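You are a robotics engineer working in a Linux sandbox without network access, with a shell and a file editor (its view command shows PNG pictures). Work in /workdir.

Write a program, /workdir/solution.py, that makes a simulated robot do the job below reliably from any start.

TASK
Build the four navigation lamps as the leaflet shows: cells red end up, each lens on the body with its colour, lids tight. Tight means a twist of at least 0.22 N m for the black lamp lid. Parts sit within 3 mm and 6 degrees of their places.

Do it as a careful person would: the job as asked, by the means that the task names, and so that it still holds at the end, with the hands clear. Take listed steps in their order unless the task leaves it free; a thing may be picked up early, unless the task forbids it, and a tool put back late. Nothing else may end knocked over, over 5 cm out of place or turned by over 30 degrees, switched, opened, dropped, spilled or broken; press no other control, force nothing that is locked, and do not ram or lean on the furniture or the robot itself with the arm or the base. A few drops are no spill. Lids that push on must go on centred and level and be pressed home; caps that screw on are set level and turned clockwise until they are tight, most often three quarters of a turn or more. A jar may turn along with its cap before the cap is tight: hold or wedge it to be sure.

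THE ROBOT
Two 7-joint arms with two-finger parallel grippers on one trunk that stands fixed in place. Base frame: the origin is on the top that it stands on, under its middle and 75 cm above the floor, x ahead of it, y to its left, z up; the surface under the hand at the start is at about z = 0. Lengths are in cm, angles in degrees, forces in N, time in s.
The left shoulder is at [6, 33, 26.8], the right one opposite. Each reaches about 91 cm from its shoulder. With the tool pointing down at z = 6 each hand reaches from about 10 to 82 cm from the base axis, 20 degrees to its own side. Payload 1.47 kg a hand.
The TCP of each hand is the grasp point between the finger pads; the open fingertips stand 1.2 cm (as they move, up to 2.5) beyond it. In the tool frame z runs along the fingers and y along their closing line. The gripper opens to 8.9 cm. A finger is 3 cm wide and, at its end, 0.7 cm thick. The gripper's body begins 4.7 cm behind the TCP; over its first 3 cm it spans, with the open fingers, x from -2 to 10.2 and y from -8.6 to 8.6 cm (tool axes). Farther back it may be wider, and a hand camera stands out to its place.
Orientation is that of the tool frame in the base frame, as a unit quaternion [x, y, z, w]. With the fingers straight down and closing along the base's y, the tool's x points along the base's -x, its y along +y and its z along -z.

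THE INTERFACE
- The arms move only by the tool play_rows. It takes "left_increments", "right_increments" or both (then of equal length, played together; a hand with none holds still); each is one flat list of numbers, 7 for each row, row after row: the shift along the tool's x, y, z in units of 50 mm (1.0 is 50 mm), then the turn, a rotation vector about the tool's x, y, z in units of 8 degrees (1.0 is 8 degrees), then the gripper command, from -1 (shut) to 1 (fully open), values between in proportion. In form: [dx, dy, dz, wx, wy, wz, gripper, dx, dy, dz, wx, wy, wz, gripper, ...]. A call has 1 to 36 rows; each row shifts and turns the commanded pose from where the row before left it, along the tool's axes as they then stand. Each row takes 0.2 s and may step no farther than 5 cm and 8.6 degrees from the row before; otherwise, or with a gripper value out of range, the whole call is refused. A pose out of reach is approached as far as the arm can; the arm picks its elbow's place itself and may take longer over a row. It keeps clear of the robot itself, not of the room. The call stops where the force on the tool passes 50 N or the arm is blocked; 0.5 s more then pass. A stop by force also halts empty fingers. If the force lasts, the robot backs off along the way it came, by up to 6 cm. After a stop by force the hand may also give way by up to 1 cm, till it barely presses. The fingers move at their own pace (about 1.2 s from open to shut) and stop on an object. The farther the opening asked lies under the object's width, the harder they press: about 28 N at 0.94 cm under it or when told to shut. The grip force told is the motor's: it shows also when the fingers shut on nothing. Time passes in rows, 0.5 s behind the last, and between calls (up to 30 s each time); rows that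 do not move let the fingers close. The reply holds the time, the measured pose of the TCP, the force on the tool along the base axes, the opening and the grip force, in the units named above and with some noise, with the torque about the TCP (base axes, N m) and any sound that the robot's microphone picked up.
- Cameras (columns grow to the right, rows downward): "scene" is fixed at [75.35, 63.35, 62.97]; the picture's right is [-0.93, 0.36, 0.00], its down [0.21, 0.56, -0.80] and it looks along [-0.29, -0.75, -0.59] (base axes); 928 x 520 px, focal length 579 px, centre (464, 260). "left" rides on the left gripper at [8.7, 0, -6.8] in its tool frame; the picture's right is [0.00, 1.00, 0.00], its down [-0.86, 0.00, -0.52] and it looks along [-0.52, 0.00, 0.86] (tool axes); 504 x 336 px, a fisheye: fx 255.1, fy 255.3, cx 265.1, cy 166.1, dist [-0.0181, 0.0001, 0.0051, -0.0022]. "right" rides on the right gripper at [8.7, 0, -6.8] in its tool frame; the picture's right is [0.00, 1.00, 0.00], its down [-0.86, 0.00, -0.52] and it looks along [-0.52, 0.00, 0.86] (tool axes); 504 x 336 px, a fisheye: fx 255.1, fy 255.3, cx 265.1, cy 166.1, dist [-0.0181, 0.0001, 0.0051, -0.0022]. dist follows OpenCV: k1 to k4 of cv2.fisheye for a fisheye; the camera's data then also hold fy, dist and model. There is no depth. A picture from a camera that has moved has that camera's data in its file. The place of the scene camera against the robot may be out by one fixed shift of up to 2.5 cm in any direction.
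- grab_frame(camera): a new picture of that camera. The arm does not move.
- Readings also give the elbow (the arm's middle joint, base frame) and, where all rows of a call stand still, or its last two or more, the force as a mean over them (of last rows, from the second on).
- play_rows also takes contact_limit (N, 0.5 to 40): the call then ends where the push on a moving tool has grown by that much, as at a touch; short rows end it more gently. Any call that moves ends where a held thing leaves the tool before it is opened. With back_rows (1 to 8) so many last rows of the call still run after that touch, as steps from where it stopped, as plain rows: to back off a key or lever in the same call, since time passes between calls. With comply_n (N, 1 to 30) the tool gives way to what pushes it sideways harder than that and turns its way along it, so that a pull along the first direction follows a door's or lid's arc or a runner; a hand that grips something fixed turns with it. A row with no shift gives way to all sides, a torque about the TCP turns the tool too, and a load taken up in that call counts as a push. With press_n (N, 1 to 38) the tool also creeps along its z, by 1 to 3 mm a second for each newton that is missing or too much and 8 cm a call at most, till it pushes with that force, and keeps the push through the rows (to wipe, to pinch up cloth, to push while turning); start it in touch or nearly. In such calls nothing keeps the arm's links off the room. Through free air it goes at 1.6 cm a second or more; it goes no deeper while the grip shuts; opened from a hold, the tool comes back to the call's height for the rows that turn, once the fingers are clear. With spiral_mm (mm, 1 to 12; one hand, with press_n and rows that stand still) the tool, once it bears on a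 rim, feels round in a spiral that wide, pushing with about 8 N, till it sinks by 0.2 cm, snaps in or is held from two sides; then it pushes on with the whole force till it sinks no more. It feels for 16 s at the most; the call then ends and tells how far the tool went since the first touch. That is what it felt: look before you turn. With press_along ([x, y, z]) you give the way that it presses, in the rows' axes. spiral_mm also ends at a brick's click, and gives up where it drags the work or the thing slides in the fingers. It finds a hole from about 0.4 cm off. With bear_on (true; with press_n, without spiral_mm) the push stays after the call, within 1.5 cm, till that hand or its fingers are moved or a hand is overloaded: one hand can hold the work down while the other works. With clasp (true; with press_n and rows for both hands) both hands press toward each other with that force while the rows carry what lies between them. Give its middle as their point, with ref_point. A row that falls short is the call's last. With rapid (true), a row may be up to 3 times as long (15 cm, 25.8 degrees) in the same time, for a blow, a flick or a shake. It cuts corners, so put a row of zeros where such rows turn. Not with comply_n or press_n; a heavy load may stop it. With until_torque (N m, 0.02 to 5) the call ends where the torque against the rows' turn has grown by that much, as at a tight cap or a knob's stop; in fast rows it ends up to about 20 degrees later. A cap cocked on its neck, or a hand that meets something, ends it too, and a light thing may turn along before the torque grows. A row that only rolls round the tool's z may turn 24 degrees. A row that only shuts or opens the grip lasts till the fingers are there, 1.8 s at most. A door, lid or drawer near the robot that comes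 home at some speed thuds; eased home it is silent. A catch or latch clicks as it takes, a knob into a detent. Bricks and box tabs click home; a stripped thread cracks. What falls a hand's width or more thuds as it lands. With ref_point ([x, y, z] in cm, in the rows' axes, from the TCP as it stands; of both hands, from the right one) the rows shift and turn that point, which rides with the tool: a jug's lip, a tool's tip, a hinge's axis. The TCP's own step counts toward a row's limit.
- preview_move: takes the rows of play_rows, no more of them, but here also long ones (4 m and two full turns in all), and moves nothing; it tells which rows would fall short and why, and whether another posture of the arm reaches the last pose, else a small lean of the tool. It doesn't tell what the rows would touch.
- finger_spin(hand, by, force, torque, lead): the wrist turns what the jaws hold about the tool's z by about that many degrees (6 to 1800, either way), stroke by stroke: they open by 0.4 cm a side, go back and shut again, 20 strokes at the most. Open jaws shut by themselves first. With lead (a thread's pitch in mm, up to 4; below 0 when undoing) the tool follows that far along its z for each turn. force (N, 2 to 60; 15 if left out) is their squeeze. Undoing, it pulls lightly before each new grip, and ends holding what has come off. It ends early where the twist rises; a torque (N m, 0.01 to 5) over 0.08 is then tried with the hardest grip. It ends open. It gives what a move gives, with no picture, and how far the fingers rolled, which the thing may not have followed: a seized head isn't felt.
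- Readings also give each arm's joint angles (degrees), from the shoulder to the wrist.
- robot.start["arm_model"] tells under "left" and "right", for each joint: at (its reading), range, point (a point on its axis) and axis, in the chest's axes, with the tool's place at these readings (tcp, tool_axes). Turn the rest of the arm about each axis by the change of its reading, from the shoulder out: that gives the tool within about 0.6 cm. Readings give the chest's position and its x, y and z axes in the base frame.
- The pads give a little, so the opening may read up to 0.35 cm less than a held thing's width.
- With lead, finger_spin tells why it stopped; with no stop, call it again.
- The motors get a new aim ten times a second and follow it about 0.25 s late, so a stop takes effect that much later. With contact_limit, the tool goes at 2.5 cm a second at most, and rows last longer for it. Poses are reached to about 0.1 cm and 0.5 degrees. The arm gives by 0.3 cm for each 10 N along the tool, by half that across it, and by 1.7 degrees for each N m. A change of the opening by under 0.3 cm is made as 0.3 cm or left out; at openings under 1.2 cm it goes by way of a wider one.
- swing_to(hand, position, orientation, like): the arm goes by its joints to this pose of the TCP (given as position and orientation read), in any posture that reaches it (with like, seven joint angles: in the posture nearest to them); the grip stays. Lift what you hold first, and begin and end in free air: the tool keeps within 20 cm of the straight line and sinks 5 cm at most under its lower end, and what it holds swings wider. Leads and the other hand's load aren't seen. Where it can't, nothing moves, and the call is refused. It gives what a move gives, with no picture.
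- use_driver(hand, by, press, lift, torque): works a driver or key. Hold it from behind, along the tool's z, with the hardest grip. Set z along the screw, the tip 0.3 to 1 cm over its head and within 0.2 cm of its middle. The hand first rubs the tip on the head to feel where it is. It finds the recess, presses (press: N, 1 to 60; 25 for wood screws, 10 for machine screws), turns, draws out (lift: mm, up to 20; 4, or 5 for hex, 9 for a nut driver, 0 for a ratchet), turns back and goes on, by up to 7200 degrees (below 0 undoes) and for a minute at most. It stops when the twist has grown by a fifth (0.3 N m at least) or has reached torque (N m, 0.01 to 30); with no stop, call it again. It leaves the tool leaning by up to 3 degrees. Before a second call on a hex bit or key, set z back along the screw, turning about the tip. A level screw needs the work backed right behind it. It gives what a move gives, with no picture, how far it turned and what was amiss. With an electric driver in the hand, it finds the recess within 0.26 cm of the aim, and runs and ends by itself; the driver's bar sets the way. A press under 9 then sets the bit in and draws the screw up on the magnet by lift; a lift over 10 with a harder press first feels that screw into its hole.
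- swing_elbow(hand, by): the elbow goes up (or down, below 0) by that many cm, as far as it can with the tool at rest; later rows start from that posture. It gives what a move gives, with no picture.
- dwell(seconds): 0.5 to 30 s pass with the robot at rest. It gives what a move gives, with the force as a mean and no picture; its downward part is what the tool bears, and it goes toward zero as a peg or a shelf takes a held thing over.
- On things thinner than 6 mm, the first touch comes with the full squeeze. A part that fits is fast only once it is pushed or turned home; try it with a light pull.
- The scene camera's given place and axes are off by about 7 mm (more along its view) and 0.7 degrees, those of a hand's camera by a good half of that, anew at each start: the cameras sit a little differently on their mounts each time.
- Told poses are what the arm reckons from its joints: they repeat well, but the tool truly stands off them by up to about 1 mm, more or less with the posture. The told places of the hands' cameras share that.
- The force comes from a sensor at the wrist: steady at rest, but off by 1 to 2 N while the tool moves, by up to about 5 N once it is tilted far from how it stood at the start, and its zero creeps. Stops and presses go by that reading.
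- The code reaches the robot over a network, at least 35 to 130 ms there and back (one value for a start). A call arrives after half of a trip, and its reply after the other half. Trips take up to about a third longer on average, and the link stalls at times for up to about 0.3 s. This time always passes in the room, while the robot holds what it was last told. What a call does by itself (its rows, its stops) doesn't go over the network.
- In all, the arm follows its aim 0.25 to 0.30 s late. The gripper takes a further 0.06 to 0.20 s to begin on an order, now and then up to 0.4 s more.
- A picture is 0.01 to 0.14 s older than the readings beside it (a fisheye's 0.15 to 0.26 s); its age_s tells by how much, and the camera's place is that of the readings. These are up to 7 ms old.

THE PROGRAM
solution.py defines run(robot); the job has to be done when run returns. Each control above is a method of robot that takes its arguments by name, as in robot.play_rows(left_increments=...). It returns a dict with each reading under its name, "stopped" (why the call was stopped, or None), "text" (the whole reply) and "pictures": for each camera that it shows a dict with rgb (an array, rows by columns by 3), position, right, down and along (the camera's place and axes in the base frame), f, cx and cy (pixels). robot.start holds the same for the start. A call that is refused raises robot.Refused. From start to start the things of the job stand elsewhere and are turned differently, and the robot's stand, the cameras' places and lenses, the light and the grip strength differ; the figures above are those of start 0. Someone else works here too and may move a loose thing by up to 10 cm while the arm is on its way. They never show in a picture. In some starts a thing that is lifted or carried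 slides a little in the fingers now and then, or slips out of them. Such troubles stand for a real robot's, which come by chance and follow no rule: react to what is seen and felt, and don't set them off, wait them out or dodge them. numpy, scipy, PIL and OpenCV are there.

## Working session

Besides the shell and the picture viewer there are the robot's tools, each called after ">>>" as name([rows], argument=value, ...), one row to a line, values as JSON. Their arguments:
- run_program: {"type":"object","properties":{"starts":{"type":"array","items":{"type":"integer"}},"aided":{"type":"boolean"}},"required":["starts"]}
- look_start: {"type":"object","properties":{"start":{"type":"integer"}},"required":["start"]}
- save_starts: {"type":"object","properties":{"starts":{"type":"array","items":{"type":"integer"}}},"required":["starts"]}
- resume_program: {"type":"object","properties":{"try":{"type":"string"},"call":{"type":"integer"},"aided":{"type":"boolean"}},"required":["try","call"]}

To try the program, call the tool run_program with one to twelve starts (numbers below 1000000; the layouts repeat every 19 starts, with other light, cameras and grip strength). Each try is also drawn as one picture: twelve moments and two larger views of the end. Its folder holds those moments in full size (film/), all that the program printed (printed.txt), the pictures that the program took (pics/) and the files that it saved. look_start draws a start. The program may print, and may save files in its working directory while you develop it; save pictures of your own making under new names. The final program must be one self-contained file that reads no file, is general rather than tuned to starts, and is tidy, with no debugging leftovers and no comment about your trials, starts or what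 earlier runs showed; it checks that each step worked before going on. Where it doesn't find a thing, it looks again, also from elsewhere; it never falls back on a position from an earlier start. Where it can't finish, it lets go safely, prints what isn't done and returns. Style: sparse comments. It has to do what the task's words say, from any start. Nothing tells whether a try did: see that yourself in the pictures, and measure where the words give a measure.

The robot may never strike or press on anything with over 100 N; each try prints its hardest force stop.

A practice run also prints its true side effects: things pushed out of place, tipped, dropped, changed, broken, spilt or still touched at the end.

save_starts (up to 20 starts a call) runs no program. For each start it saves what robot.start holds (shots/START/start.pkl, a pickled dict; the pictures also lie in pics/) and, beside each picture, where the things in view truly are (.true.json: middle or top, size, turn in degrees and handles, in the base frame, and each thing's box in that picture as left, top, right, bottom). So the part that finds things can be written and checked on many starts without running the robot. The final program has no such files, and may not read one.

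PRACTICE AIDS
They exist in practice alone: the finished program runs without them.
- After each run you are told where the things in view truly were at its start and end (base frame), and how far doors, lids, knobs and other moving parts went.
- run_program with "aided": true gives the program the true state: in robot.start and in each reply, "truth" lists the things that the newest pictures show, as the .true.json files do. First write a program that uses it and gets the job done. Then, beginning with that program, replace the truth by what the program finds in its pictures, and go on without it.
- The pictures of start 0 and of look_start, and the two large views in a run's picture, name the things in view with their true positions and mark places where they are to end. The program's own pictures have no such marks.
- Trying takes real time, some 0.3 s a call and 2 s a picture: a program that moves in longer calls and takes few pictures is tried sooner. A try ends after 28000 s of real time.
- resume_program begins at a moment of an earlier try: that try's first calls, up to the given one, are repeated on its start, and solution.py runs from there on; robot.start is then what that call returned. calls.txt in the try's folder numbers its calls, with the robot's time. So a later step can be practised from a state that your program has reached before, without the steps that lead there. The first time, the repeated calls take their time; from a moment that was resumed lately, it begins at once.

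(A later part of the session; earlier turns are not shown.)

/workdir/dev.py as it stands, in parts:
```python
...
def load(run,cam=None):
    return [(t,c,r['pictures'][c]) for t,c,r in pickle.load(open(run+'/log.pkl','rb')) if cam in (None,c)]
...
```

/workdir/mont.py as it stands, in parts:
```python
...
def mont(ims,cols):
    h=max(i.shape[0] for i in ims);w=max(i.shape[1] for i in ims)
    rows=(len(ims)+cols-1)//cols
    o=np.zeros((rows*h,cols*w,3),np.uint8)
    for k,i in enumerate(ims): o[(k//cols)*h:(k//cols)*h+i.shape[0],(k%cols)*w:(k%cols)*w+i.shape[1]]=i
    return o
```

```bash
cd /workdir && cat dims.py mont.py && ls runs/005_start0/pics runs/004_start0/pics | head -120 && ls v shots/3 shots/3/pics && cat shots/3/pics/*scene*.true.json | head -c 3000
```

```text
from dev import *
import time
L=lib('a_core','b_vision')
def drdz(name,items,chan,sign,least):
    A=[];b=[]
    for sh,line,flip in items:
        P,g,o,ok=L.find_edges(sh,line,chan,sign,2.5,least)
        A.append(np.c_[(g*line[2]).sum(1)*flip,g[:,2]][ok]); b.append(o[ok])
    A=np.concatenate(A);b=np.concatenate(b); x=L.robust_step(A,b,.3,np.ones(2)*3,np.zeros(2)); print('  ',name,len(b),'dr,dz',x.round(3),'res',np.median(np.abs(b-A@x)).round(2))
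cams={}
for cam in ['right','left']:
    C=cams[cam]=L.Camera(); S=shots_from(L,'runs/004_start0',cam,C,['rack']); r=L.Rack(); t=time.time()
    print(r.search(S[:2]),r.origin,r.yaw,time.time()-t); r.balance(S); print(C.gains)
    print(r.fit(S,(8,6,4,3,2,1.5,1.5),True),r.origin.round(3),round(r.yaw,2),C.shift.round(3),np.degrees(Rot.from_matrix(C.twist).as_rotvec()).round(2),time.time()-t)
    r.read_colours(S); print(r.colours)
    for s in S[:6]:
        r2=L.Rack(); r2.origin,r2.yaw=r.origin.copy(),r.yaw; q=r2.fit([s]); print(round(q,2),(r2.origin-r.origin).round(3),round(r2.yaw-r.yaw,2),end='; ')
    print()
    q=pickle.load(open('v/q0.pkl','rb'))[cam]; C2=L.Camera(); C2.shift=q[:3]; C2.twist=Rot.from_rotvec(q[3:6]).as_matrix()
    S=shots_from(L,'runs/004_start0',cam,C2,['rack']); r.origin=np.r_[q[6:8],q[8]-5.6]; r.yaw=q[9]
    for name,z,rad,sel,flip in [('foot',1.05,2.93,lambda f:f>0,1),('shoulder',5.2,2.55,lambda f:f<-.05,1),('low',2.6,2.57,lambda f:f>.35,-1),('high',3.35,2.57,lambda f:f>.35,1)]:
        it=[]
        for s in S:
            for l in range(4):
                ln=L.rim(r.spot(l)+z*L.UP,L.UP,rad,36); ln=ln[:,sel(L.facing(ln,s.eye))&s.sees(ln[0],r.solids(),-.05)]; ln[2]*=flip; it.append((s,ln,flip))
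        drdz(name,it,'value',1,2.5)
pickle.dump({k:(c.shift,c.twist,c.gains) for k,c in cams.items()},open('v/cams0.pkl','wb'))
import cv2,numpy as np,sys
def mont(ims,cols):
    h=max(i.shape[0] for i in ims);w=max(i.shape[1] for i in ims)
    rows=(len(ims)+cols-1)//cols
    o=np.zeros((rows*h,cols*w,3),np.uint8)
    for k,i in enumerate(ims): o[(k//cols)*h:(k//cols)*h+i.shape[0],(k%cols)*w:(k%cols)*w+i.shape[1]]=i
    return o
runs/004_start0/pics:
000_left.json
000_left.png
000_right.json
000_right.png
000_scene.json
000_scene.png
004_right.json
004_right.png
006_right.json
006_right.png
009_right.json
009_right.png
011_right.json
011_right.png
014_right.json
014_right.png
016_right.json
016_right.png
018_right.json
018_right.png
021_right.json
021_right.png
023_right.json
023_right.png
025_right.json
025_right.png
028_right.json
028_right.png
030_right.json
030_right.png
033_right.json
033_right.png
035_right.json
035_right.png
037_right.json
037_right.png
040_right.json
040_right.png
042_right.json
042_right.png
044_right.json
044_right.png
050_left.json
050_left.png
052_left.json
052_left.png
055_left.json
055_left.png
057_left.json
057_left.png
060_left.json
060_left.png
062_left.json
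062_left.png
065_left.json
065_left.png
067_left.json
067_left.png
070_left.json
070_left.png
072_left.json
072_left.png
074_left.json
074_left.png
077_left.json
077_left.png

runs/005_start0/pics:
000_left.json
000_left.png
000_right.json
000_right.png
000_scene.json
000_scene.png
006_right.json
006_right.png
008_right.json
008_right.png
010_right.json
010_right.png
013_right.json
013_right.png
019_right.json
019_right.png
021_right.json
021_right.png
023_right.json
023_right.png
026_right.json
026_right.png
029_right.json
029_right.png
031_right.json
031_right.png
034_right.json
034_right.png
036_right.json
036_right.png
041_right.json
041_right.png
043_right.json
043_right.png
046_right.json
046_right.png
048_right.json
048_right.png
051_right.json
051_right.png
055_right.json
055_right.png
058_right.json
058_right.png
064_right.json
064_right.png
066_right.json
066_right.png
070_right.json
070_right.png
075_left.json
shots/3:
pics
start.pkl

shots/3/pics:
000_left.json
000_left.png
000_left.true.json
000_right.json
000_right.png
000_right.true.json
000_scene.json
000_scene.png
000_scene.true.json

v:
a.png
b.png
c.png
cams0.pkl
d.png
e.png
q0.pkl
{"time_s": 0.0, "things": [{"name": "lamp rack", "centre": [52.8, -1.8, 5.5], "size": [23.0, 21.0, 11.0], "yaw": 88.0, "tilt": 0, "foot_top_z": [0.0, 11.0], "box": [422, 234, 606, 393]}, {"name": "blue cell", "centre": [55.0, -36.5, 3.4], "size": [1.4, 1.4, 5.0], "yaw": 90.0, "tilt": 0, "foot_top_z": [0.9, 5.9], "box": [391, 468, 406, 496]}, {"name": "blue cell", "centre": [55.0, -31.5, 3.4], "size": [1.4, 1.4, 5.0], "yaw": 90.0, "tilt": 0, "foot_top_z": [0.9, 5.9], "box": [416, 437, 429, 463]}, {"name": "blue cell", "centre": [55.0, -26.5, 3.4], "size": [1.4, 1.4, 5.0], "yaw": 90.0, "tilt": 0, "foot_top_z": [0.9, 5.9], "box":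 [439, 408, 451, 433]}, {"name": "blue cell", "centre": [55.0, -21.5, 3.4], "size": [1.4, 1.4, 5.0], "yaw": 90.0, "tilt": 0, "foot_top_z": [0.9, 5.9], "box": [460, 381, 471, 406]}, {"name": "blue cell", "centre": [50.0, -36.5, 3.4], "size": [1.4, 1.4, 5.0], "yaw": 90.0, "tilt": 0, "foot_top_z": [0.9, 5.9], "box": [357, 449, 372, 476]}, {"name": "blue cell", "centre": [50.0, -31.5, 3.4], "size": [1.4, 1.4, 5.0], "yaw": 90.0, "tilt": 0, "foot_top_z": [0.9, 5.9], "box": [382, 419, 396, 445]}, {"name": "blue cell", "centre": [50.0, -26.5, 3.4], "size": [1.4, 1.4, 5.0], "yaw": 90.0, "tilt": 0, "foot_top_z": [0.9, 5.9], "box": [406, 392, 419, 417]}, {"name": "blue cell", "centre": [50.0, -21.5, 3.4], "size": [1.4, 1.4, 5.0], "yaw": 90.0, "tilt": 0, "foot_top_z": [0.9, 5.9], "box": [428, 366, 439, 391]}, {"name": "white led ring", "centre": [44.2, -34.0, 1.6], "size": [3.8, 3.8, 1.3], "yaw": 90.0, "tilt": 0, "foot_top_z": [0.9, 2.2], "box": [327, 424, 358, 455]}, {"name": "white led ring", "centre": [43.4, -19.5, 1.6], "size": [3.8, 3.8, 1.3], "yaw": 73.0, "tilt": 0, "foot_top_z": [0.9, 2.2], "box": [390, 351, 417, 376]}, {"name": "white led ring", "centre": [28.9, -36.4, 0.7], "size": [3.8, 3.8, 1.3], "yaw": -84.0, "tilt": 0, "foot_top_z": [0.0, 1.3], "box": [229, 393, 260, 421]}, {"name": "white led ring", "centre": [33.6, -20.6, 1.3], "size": [3.8, 3.8, 1.3], "yaw": 65.0, "tilt": 21, "foot_top_z": [-0.3, 2.8], "box": [332, 334, 359, 356]}, {"name": "yellow lens", "centre": [46.5, 25.0, 3.2], "size": [5.2, 5.2, 4.6], "yaw": 90.0, "tilt": 0, "foot_top_z": [0.9, 5.5], "box": [538, 194, 567, 229]}, {"name": "white lens", "centre": [38.0, 16.2, 3.2], "size": [5.2, 5.2, 4.6], "yaw": 90.0, "tilt": 0, "foot_top_z": [0.9, 5.5], "box": [476, 203, 505, 240]}, {"name": "red lens", "centre":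 [25.3, 25.5, 2.3], "size": [5.2, 5.2, 4.6], "yaw": -120.0, "tilt": 0, "foot_top_z": [0.0, 4.6], "box": [445, 168, 470, 201]}]}
```

View /workdir/start0/pics/000_scene.png

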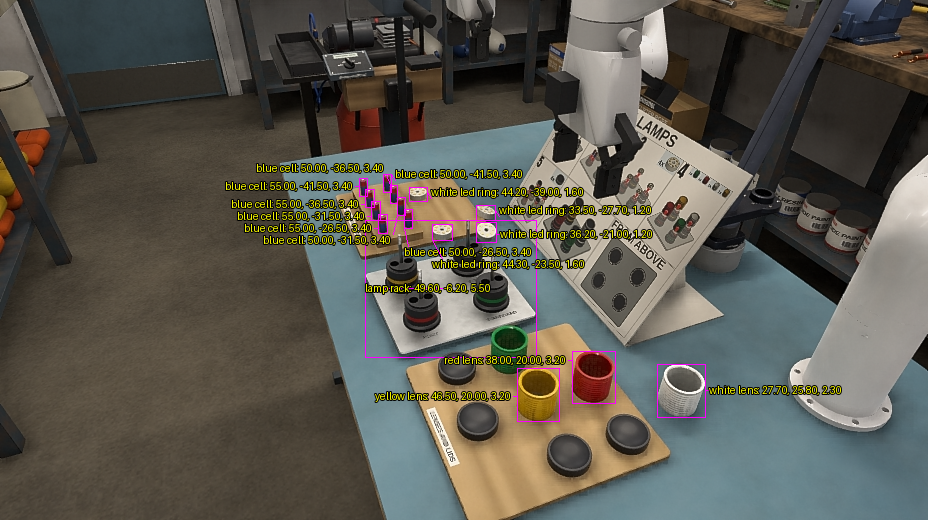

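```bash
cd /workdir && python -c "
from dev import *
ims=[]
for i in range(19):
    im=cv2.imread(f'shots/{i}/pics/000_scene.png'); im=cv2.resize(im,(620,347),interpolation=cv2.INTER_AREA); cv2.putText(im,str(i),(5,25),0,.9,(0,255,255),2); ims.append(im)
cv2.imwrite('v/a.png',mont(ims[:9],3)); cv2.imwrite('v/b.png',mont(ims[9:],3))
D=load('runs/005_start0')
print([(t,c) for t,c,p in D])
ims=[]
for t,c,p in D:
    im=p['rgb'][...,::-1].copy(); cv2.putText(im,t,(5,20),0,.6,(0,255,255),2); ims.append(im)
cv2.imwrite('v/c.png',mont(ims[4:20],4)); cv2.imwrite('v/d.png',mont(ims[20:],4))
"
```

```text
[('cell_pre', 'right'), ('cell_at', 'right'), ('cell_shut', 'right'), ('cell_up', 'right'), ('cell_over', 'right'), ('cell_in', 'right'), ('cell_free', 'right'), ('cell_done', 'right'), ('cell_pre', 'right'), ('cell_at', 'right'), ('cell_shut', 'right'), ('cell_up', 'right'), ('cell_over', 'right'), ('cell_in', 'right'), ('cell_free', 'right'), ('cell_done', 'right'), ('ring_pre', 'right'), ('ring_shut', 'right'), ('ring_up', 'right'), ('ring_over', 'right'), ('ring_in', 'right'), ('ring_done', 'right'), ('lens_pre', 'left'), ('lens_shut', 'left'), ('lens_up', 'left'), ('lens_over', 'left'), ('lens_in', 'left'), ('lens_done', 'left'), ('lid_pre', 'left'), ('lid_shut', 'left'), ('lid_up', 'left'), ('lid_over', 'left'), ('lid_over', 'scene'), ('lid_in', 'left'), ('lid_spun', 'left'), ('lid_done', 'left'), ('lid_done', 'scene')]
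```

View /workdir/v/a.png

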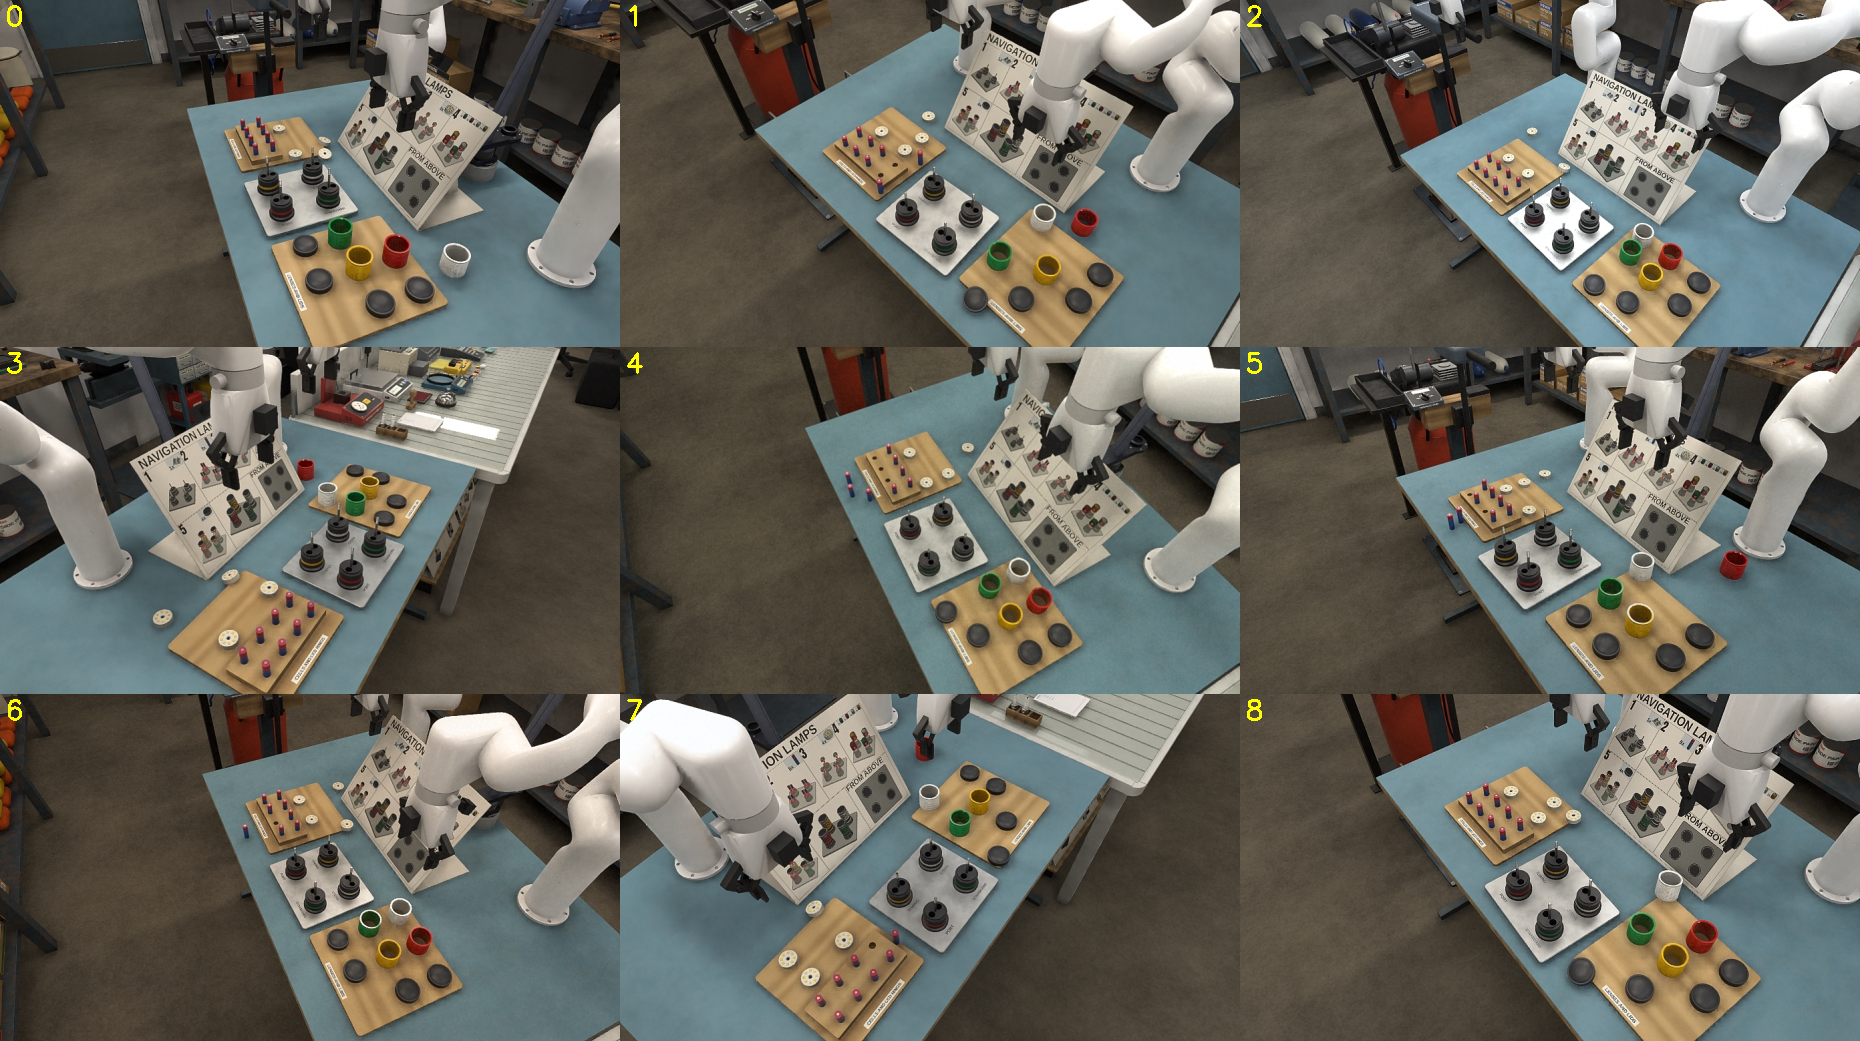

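View /workdir/v/c.png

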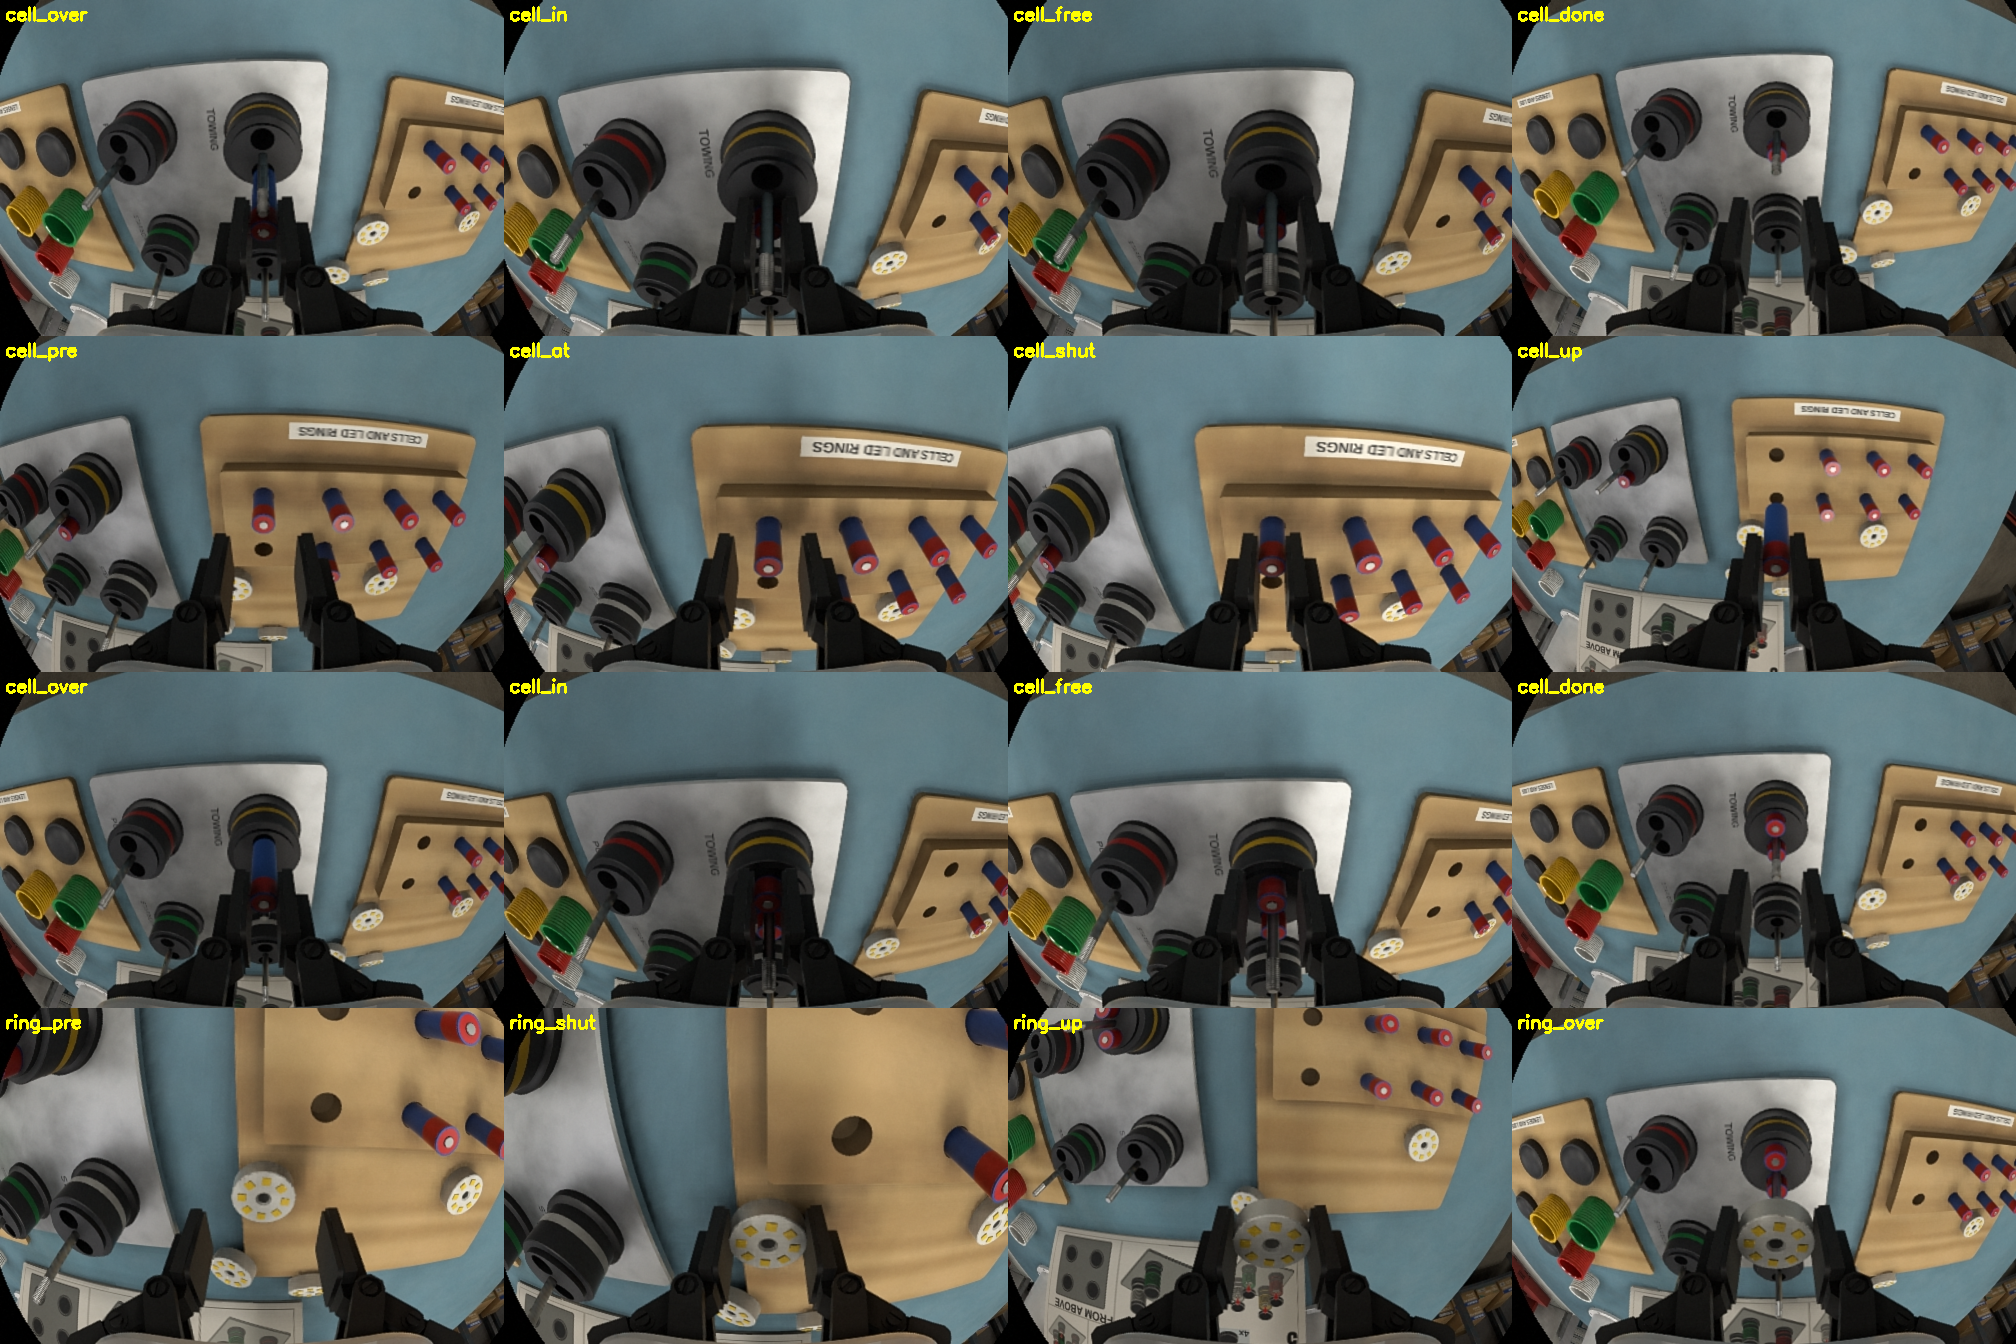

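View /workdir/v/d.png

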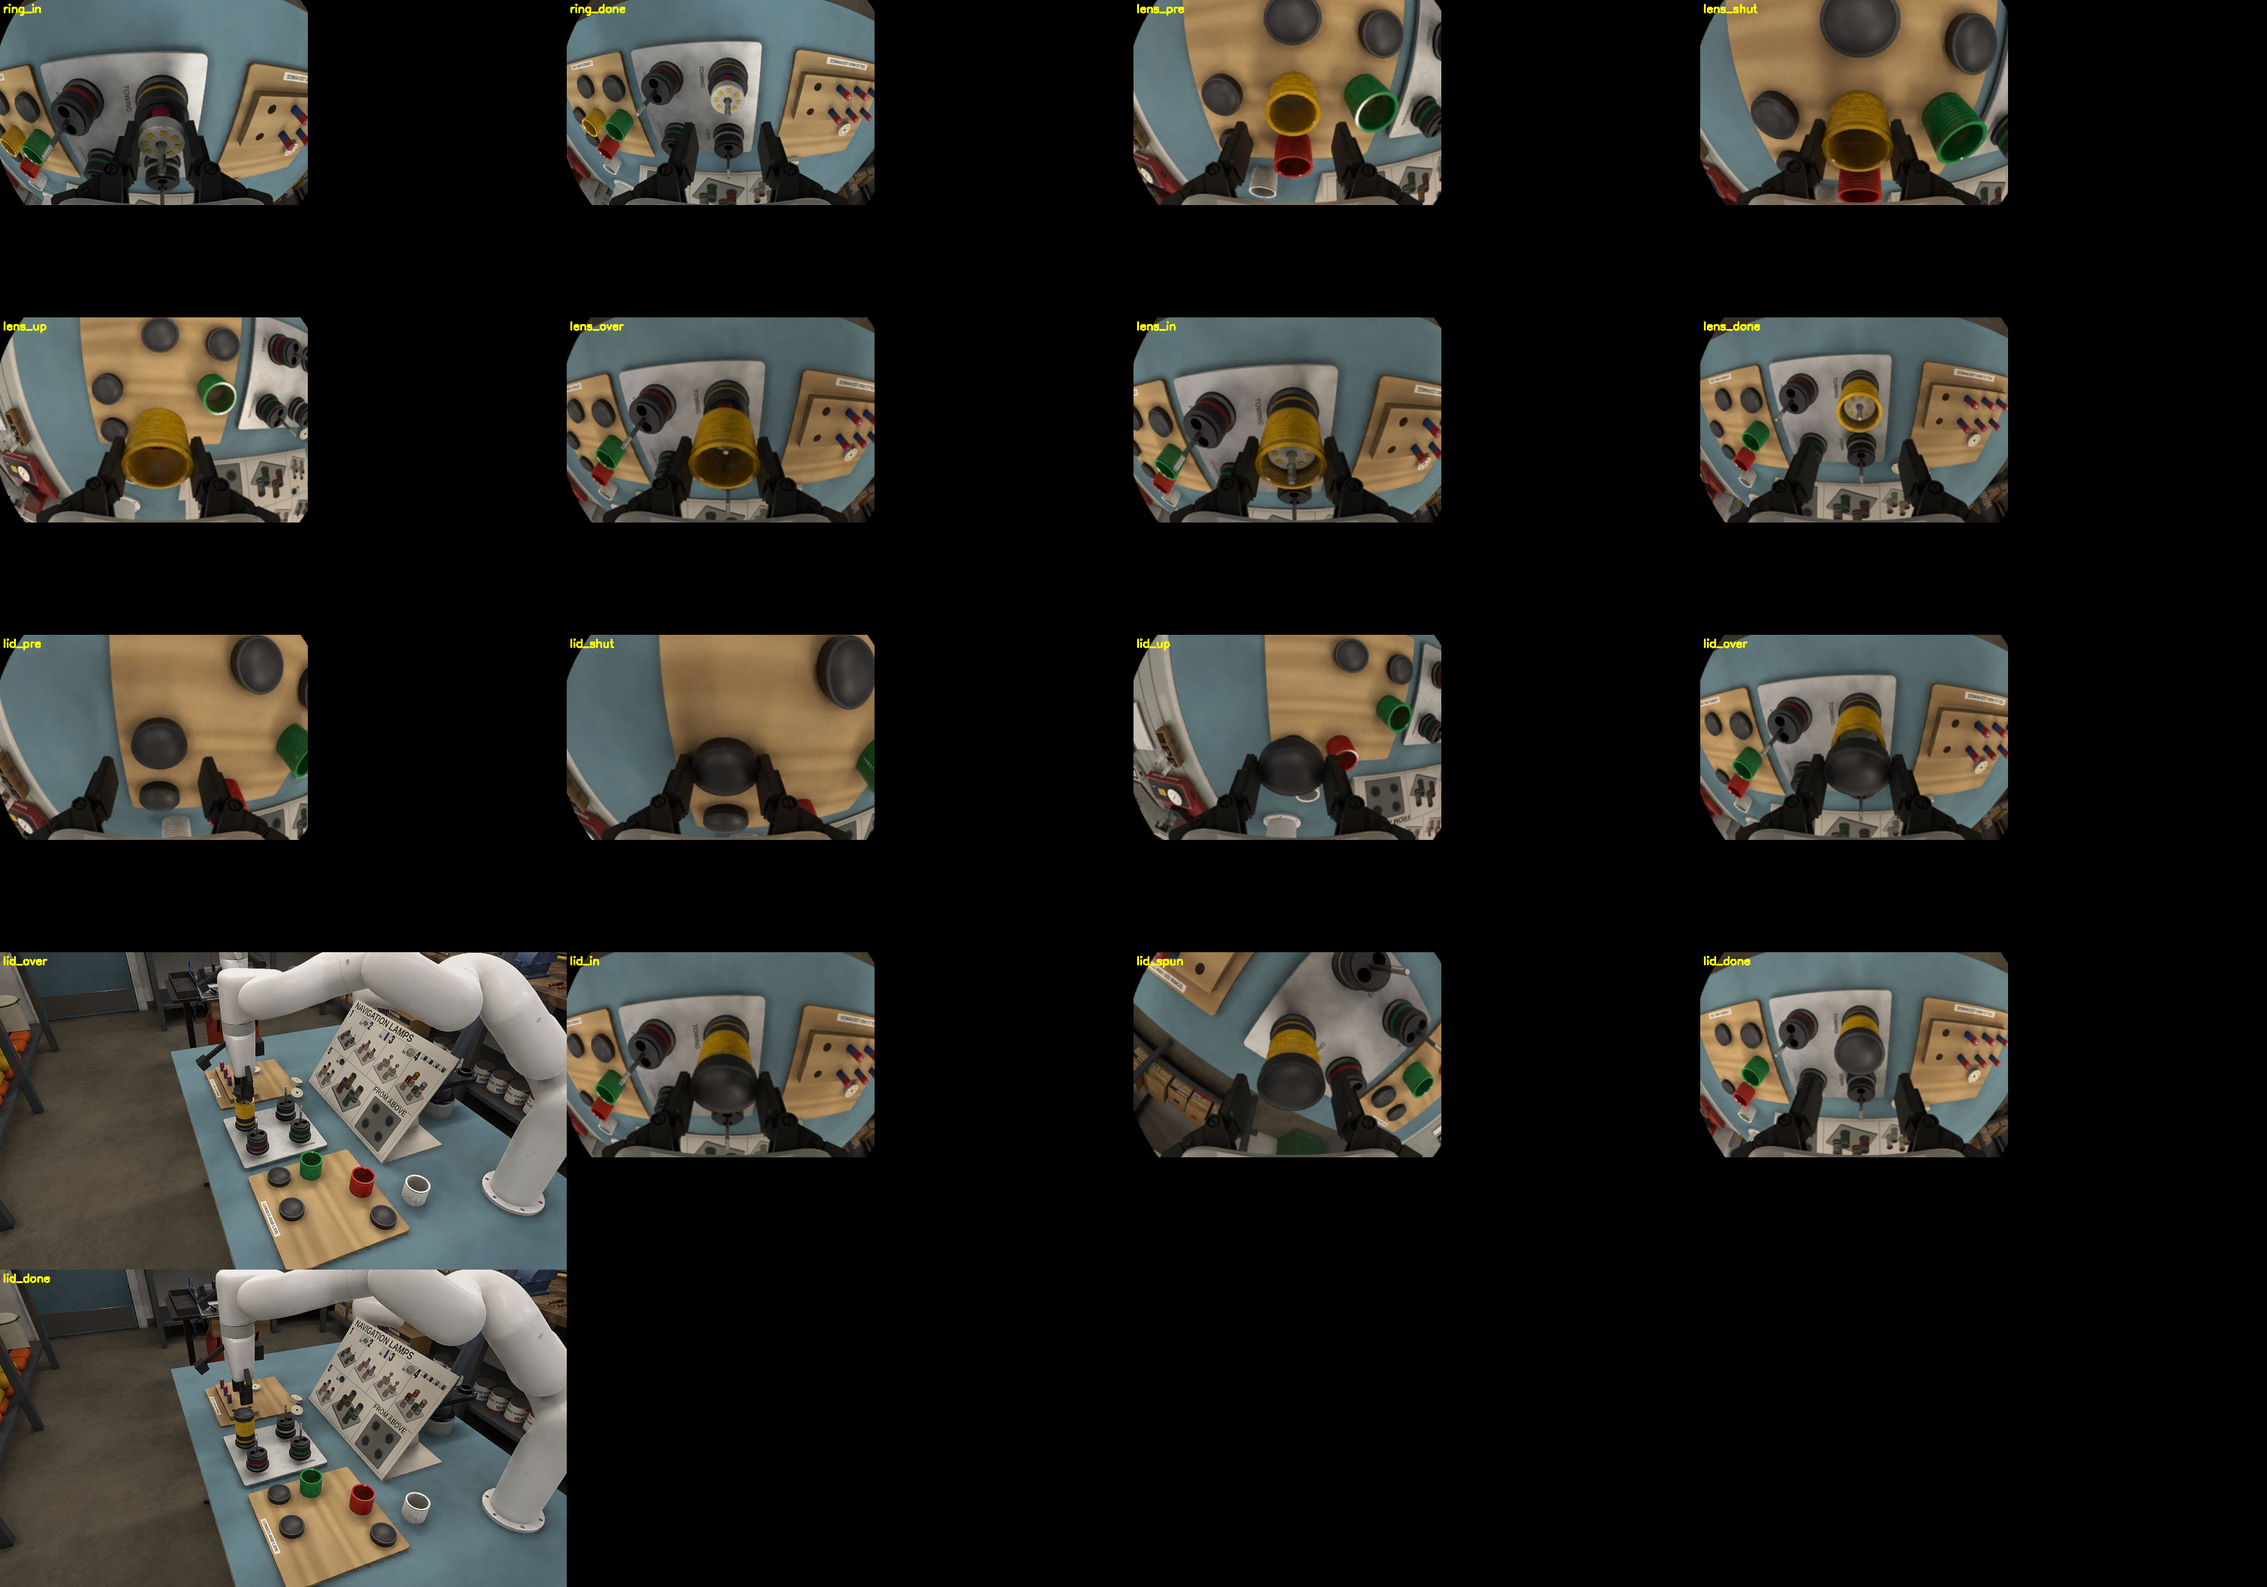

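```bash
cd /workdir && python -c "
import pickle,numpy as np
for i in list(range(19))+[100,101,102]:
    s=pickle.load(open(f'shots/{i}/start.pkl','rb')); print(i,s['left_position'],s['left_orientation'],s['right_position'],s['right_orientation'],s['left_joint angles'][-1],s['right_joint angles'][-1])
import json; print(json.dumps(s['arm_model']['right'])); print(s.keys()); print(s['text'][:1500])
"; cat src/x5.py; grep -h "allow" -r runs/00[6-9]*/printed.txt | head -5
```

```text
0 [37.63, 10.7, 30.38] [0.0, 1.0, 0.0, 0.0] [38.6, -25.48, 35.3] [0.0, 1.0, 0.0, 0.0] -138.5 -139.2
1 [43.42, 16.0, 26.78] [0.0, 1.0, 0.0, 0.0] [35.84, -15.76, 33.96] [0.0, 1.0, 0.0, 0.0] -152.8 -139.4
2 [36.41, 14.52, 33.24] [0.0, 1.0, 0.0, 0.0] [41.2, -70.71, 29.88] [0.0, 1.0, 0.0, 0.0] -138.4 138.1
3 [36.84, 13.21, 35.67] [0.0, 1.0, 0.0, 0.0] [41.78, -19.85, 31.58] [0.0, 1.0, -0.001, 0.0] -138.7 -138.7
4 [37.37, 11.73, 35.2] [0.0, 1.0, 0.0, 0.0] [35.22, -17.11, 35.13] [0.0, 1.0, 0.0, 0.0] -138.7 -137.9
5 [41.64, 20.16, 31.92] [0.0, 1.0, 0.0, 0.0] [36.4, -14.37, 34.66] [0.0, 1.0, 0.0, 0.0] -155.2 -139.3
6 [41.96, 19.51, 25.17] [0.0, 1.0, 0.0, 0.0] [35.06, -17.44, 32.68] [0.001, 1.0, 0.001, 0.0] -154.9 -138.1
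7 [44.82, 11.61, 25.94] [0.0, 1.0, 0.0, 0.0] [44.62, -32.31, 28.51] [0.001, 1.0, 0.0, 0.0] -151.3 -155.5
8 [43.03, 17.17, 29.96] [0.002, 1.0, 0.002, 0.002] [42.96, -17.18, 27.85] [0.0, 1.0, 0.0, 0.0] -153.4 -139.8
9 [37.94, 9.85, 29.6] [0.0, 1.0, 0.0, 0.001] [35.6, -16.28, 35.22] [0.001, 1.0, 0.0, -0.001] -141.0 -137.6
10 [41.3, 21.04, 29.28] [-0.001, 1.0, 0.0, 0.0] [37.61, -10.62, 31.88] [0.0, 1.0, -0.001, -0.002] -155.5 -140.3
11 [35.99, 15.43, 32.36] [0.0, 1.0, 0.0, 0.0] [43.0, -17.06, 30.24] [0.0, 1.0, 0.0, 0.0] -138.2 -140.0
12 [37.33, 11.9, 30.93] [0.001, 1.0, 0.002, 0.0] [32.94, -21.16, 35.89] [-0.001, 1.0, 0.0, 0.0] -138.3 -139.0
13 [44.3, 13.39, 27.62] [-0.002, 1.0, -0.001, 0.0] [35.92, -15.48, 34.36] [-0.001, 1.0, -0.001, 0.0] -150.9 -139.6
14 [42.61, 18.08, 30.5] [0.0, 1.0, 0.0, 0.0] [36.07, -15.2, 33.74] [0.0, 1.0, 0.0, 0.0] -153.9 -139.1
15 [44.26, 13.54, 26.84] [0.0, 1.0, 0.001, 0.0] [36.12, -15.07, 34.2] [0.0, 1.0, -0.001, 0.0] -149.7 -139.3
16 [46.09, 4.3, 22.88] [0.0, 1.0, 0.0, 0.0] [48.75, -43.9, 30.31] [0.001, 1.0, 0.0, 0.0] -143.7 165.4
17 [38.51, 6.72, 29.29] [0.001, 1.0, 0.002, -0.001] [39.1, -24.68, 30.02] [0.0, 1.0, -0.001, 0.0] -139.9 -138.3
18 [38.24, 8.3, 29.81] [0.0, 1.0, 0.0, 0.0] [37.99, -26.45, 35.89] [0.001, 1.0, 0.0, 0.001] -141.7 -139.3
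100 [34.23, 18.99, 35.74] [0.0, 1.0, 0.0, 0.0] [38.01, -9.21, 28.73] [-0.001, 1.0, 0.0, -0.001] -137.8 -140.8
101 [35.82, 15.86, 35.09] [0.0, 1.0, 0.0, 0.0] [41.47, -20.59, 29.95] [0.0, 1.0, 0.0, 0.001] -138.5 -138.1
102 [38.7, 5.87, 32.24] [0.001, 1.0, 0.001, 0.001] [32.53, -21.8, 35.87] [0.0, 1.0, 0.0, 0.0] -141.4 -139.0
{"at": [59.49, -41.28, -23.33, 127.01, -15.15, 91.79, -138.97], "range": [[-175.0, 175.0], [-116.0, 118.0], [-175.0, 175.0], [-3.0, 181.0], [-175.0, 175.0], [-95.0, 178.0], [-175.0, 175.0]], "point": [[6.0, -33.0, 0.0], [6.0, -33.0, 0.0], [-3.81, -49.65, 22.02], [-0.18, -47.59, 25.2], [26.79, -26.79, 33.76], [26.79, -26.79, 33.76], [32.52, -21.8, 24.06]], "axis": [[0.0, 0.0, 1.0], [-0.8615, 0.5077, 0.0], [-0.3349, -0.5684, 0.7515], [-0.6401, 0.7226, 0.2612], [0.7538, 0.6564, 0.0314], [-0.6567, 0.7542, 0.0001], [0.0, 0.0001, -1.0]], "slides": [false, false, false, false, false, false, false], "tcp": [32.52, -21.79, 9.08], "tool_axes": [[-1.0, -0.0003, 0.0], [-0.0003, 1.0, 0.0001], [0.0, 0.0001, -1.0]]}
dict_keys(['stopped', 'text', 'time_s', 'left_position', 'left_orientation', 'left_contact_force', 'left_wrist_torque', 'left_gripper_width', 'left_grip_force', 'left_joint angles', 'left_elbow', 'right_position', 'right_orientation', 'right_contact_force', 'right_wrist_torque', 'right_gripper_width', 'right_grip_force', 'right_joint angles', 'right_elbow', 'chest position', 'chest axes', 'pictures', 'arm_model'])
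time_s: 0.0
left_position: [38.7, 5.87, 32.24]
left_orientation: [0.001, 1.0, 0.001, 0.001]
left_contact_force: [0.0, 0.0, 0.0]
left_wrist_torque: [0.0, 0.0, 0.0]
left_gripper_width: 8.87
left_grip_force: 0.1
left_joint angles: [32.6, -10.7, 6.4, 112.8, 1.1, 77.9, -141.4]
left_elbow: [5.41, 32.69, 56.6]
right_position: [32.53, -21.8, 35.87]
right_orientation: [0.0, 1.0, 0.0, 0.0]
right_contact_force: [0.0, 0.0, 0.0]
right_wrist_torque: [0.0, 0.0, 0.0]
right_gripper_width: 8.87
right_grip_force: 0.1
right_joint angles: [59.5, -41.3, -23.3, 127.0, -15.1, 91.8, -139.0]
right_elbow: [-0.21, -47.61, 52.01]
chest position: [-0.02, 0.0, 26.8]
chest axes: [[1.0, 0.0, 0.0], [0.0, 1.0, 0.0], [0.0, 0.0, 1.0]]
G=lambda w: w/4.46-1
def run(robot):
    x = X(robot); x.last=robot.dwell(seconds=.5)
    h='right' if x.last['right_grip_force']>5 else 'left'
    x.g[h]=-1; w=x.last[h+'_gripper_width']
    p0,R=x.pose(h); R=down(-180+.87) if h=='right' else down(180)
    depth={1:1.6,4:2.0,5:1.0}[round(w)]
    if w>5.3: return lid(x,robot,p0,R)
    if round(w)==5: p0[2]=11.0
    import io,contextlib
    for d in [(.1,0),(0,.1),(-.16,0),(0,-.16),(.22,0),(0,.22),(.3,0)]:
        with contextlib.redirect_stdout(io.StringIO()):
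            p=p0+[*d,0]; x.go(h,p,R); x.go(h,p-[0,0,depth],R,step=.3,contact_limit=8)
        q=x.pose(h)[0]; print(d,'->',np.round(q-p0,2),x.last[h+'_contact_force'],x.last[h+'_wrist_torque'],bool(x.last['stopped']))
        with contextlib.redirect_stdout(io.StringIO()): x.go(h,p,R)
    x.look(h); x.save()
def lid(x,robot,p0,R):
    h='left'; tot=0
    def rep(t): print(t,tot,x.last['time_s'],x.pose(h)[0],x.last['left_contact_force'],x.last['left_wrist_torque'],x.last['left_gripper_width'],x.last['stopped'],[l for l in x.last['text'].split('\n') if not l.startswith(('left_','right_','chest','time'))])
    def yaw(): 
        Q=x.pose(h)[1]; return np.degrees(np.arctan2(-Q[1,0],-Q[0,0]))
    x.play(h,[[0,0,0,0,0,-3,-1]]*4+[[0]*6+[-1]],press_n=3); rep('back')
    for s in range(5):
        for k in range(3):
            y=yaw(); x.play(h,[[0,0,0,0,0,3,-1]]*4 if s<3 else [[0,0,0,0,0,1,-1]]*12,press_n=3,until_torque=.3); tot+=(y-yaw())%360; rep('turn')
            if x.last['stopped']: 
                x.last=robot.dwell(seconds=.5); rep('dwell')
                for i in range(6):
                    y=yaw(); x.play(h,[[0,0,0,0,0,.25,-1]]); tot+=(y-yaw()+90)%360-90; rep('more')
                x.look('scene'); x.save(); return
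        x.play(h,[[0]*6+[G(6.3)]]); x.play(h,[[0,0,0,0,0,-3,G(6.3)]]*12); x.play(h,[[0]*6+[-1]]); rep('regrip')
back 0 113.6 [ 55.7  -11.52  12.5 ] [0.1, 0.4, 0.8] [0.03, 0.0, -0.15] 5.37 None ["left joints allow a turn about the tool's z of: [330.0, -50.0]"]
turn 95.67670547117416 115.2 [ 55.71 -11.52  12.47] [-1.2, 2.8, 3.2] [-0.07, 0.01, 0.04] 5.37 None ["left joints allow a turn about the tool's z of: [240.0, -150.0]"]
turn 191.75273081936865 116.8 [ 55.7  -11.53  12.44] [-0.1, 1.1, 2.8] [0.0, 0.02, 0.03] 5.37 None ["left joints allow a turn about the tool's z of: [140.0, -240.0]"]
turn 287.85059545206724 118.6 [ 55.7  -11.52  12.41] [-0.4, 3.0, 3.1] [-0.02, 0.01, 0.04] 5.37 None ["left joints allow a turn about the tool's z of: [40.0, -340.0]"]
regrip 287.85059545206724 125.3 [ 55.72 -11.55  12.32] [0.1, 0.3, 0.1] [-0.03, 0.0, 0.0] 5.37 None ["left joints allow a turn about the tool's z of: [330.0, -50.0]"]
```

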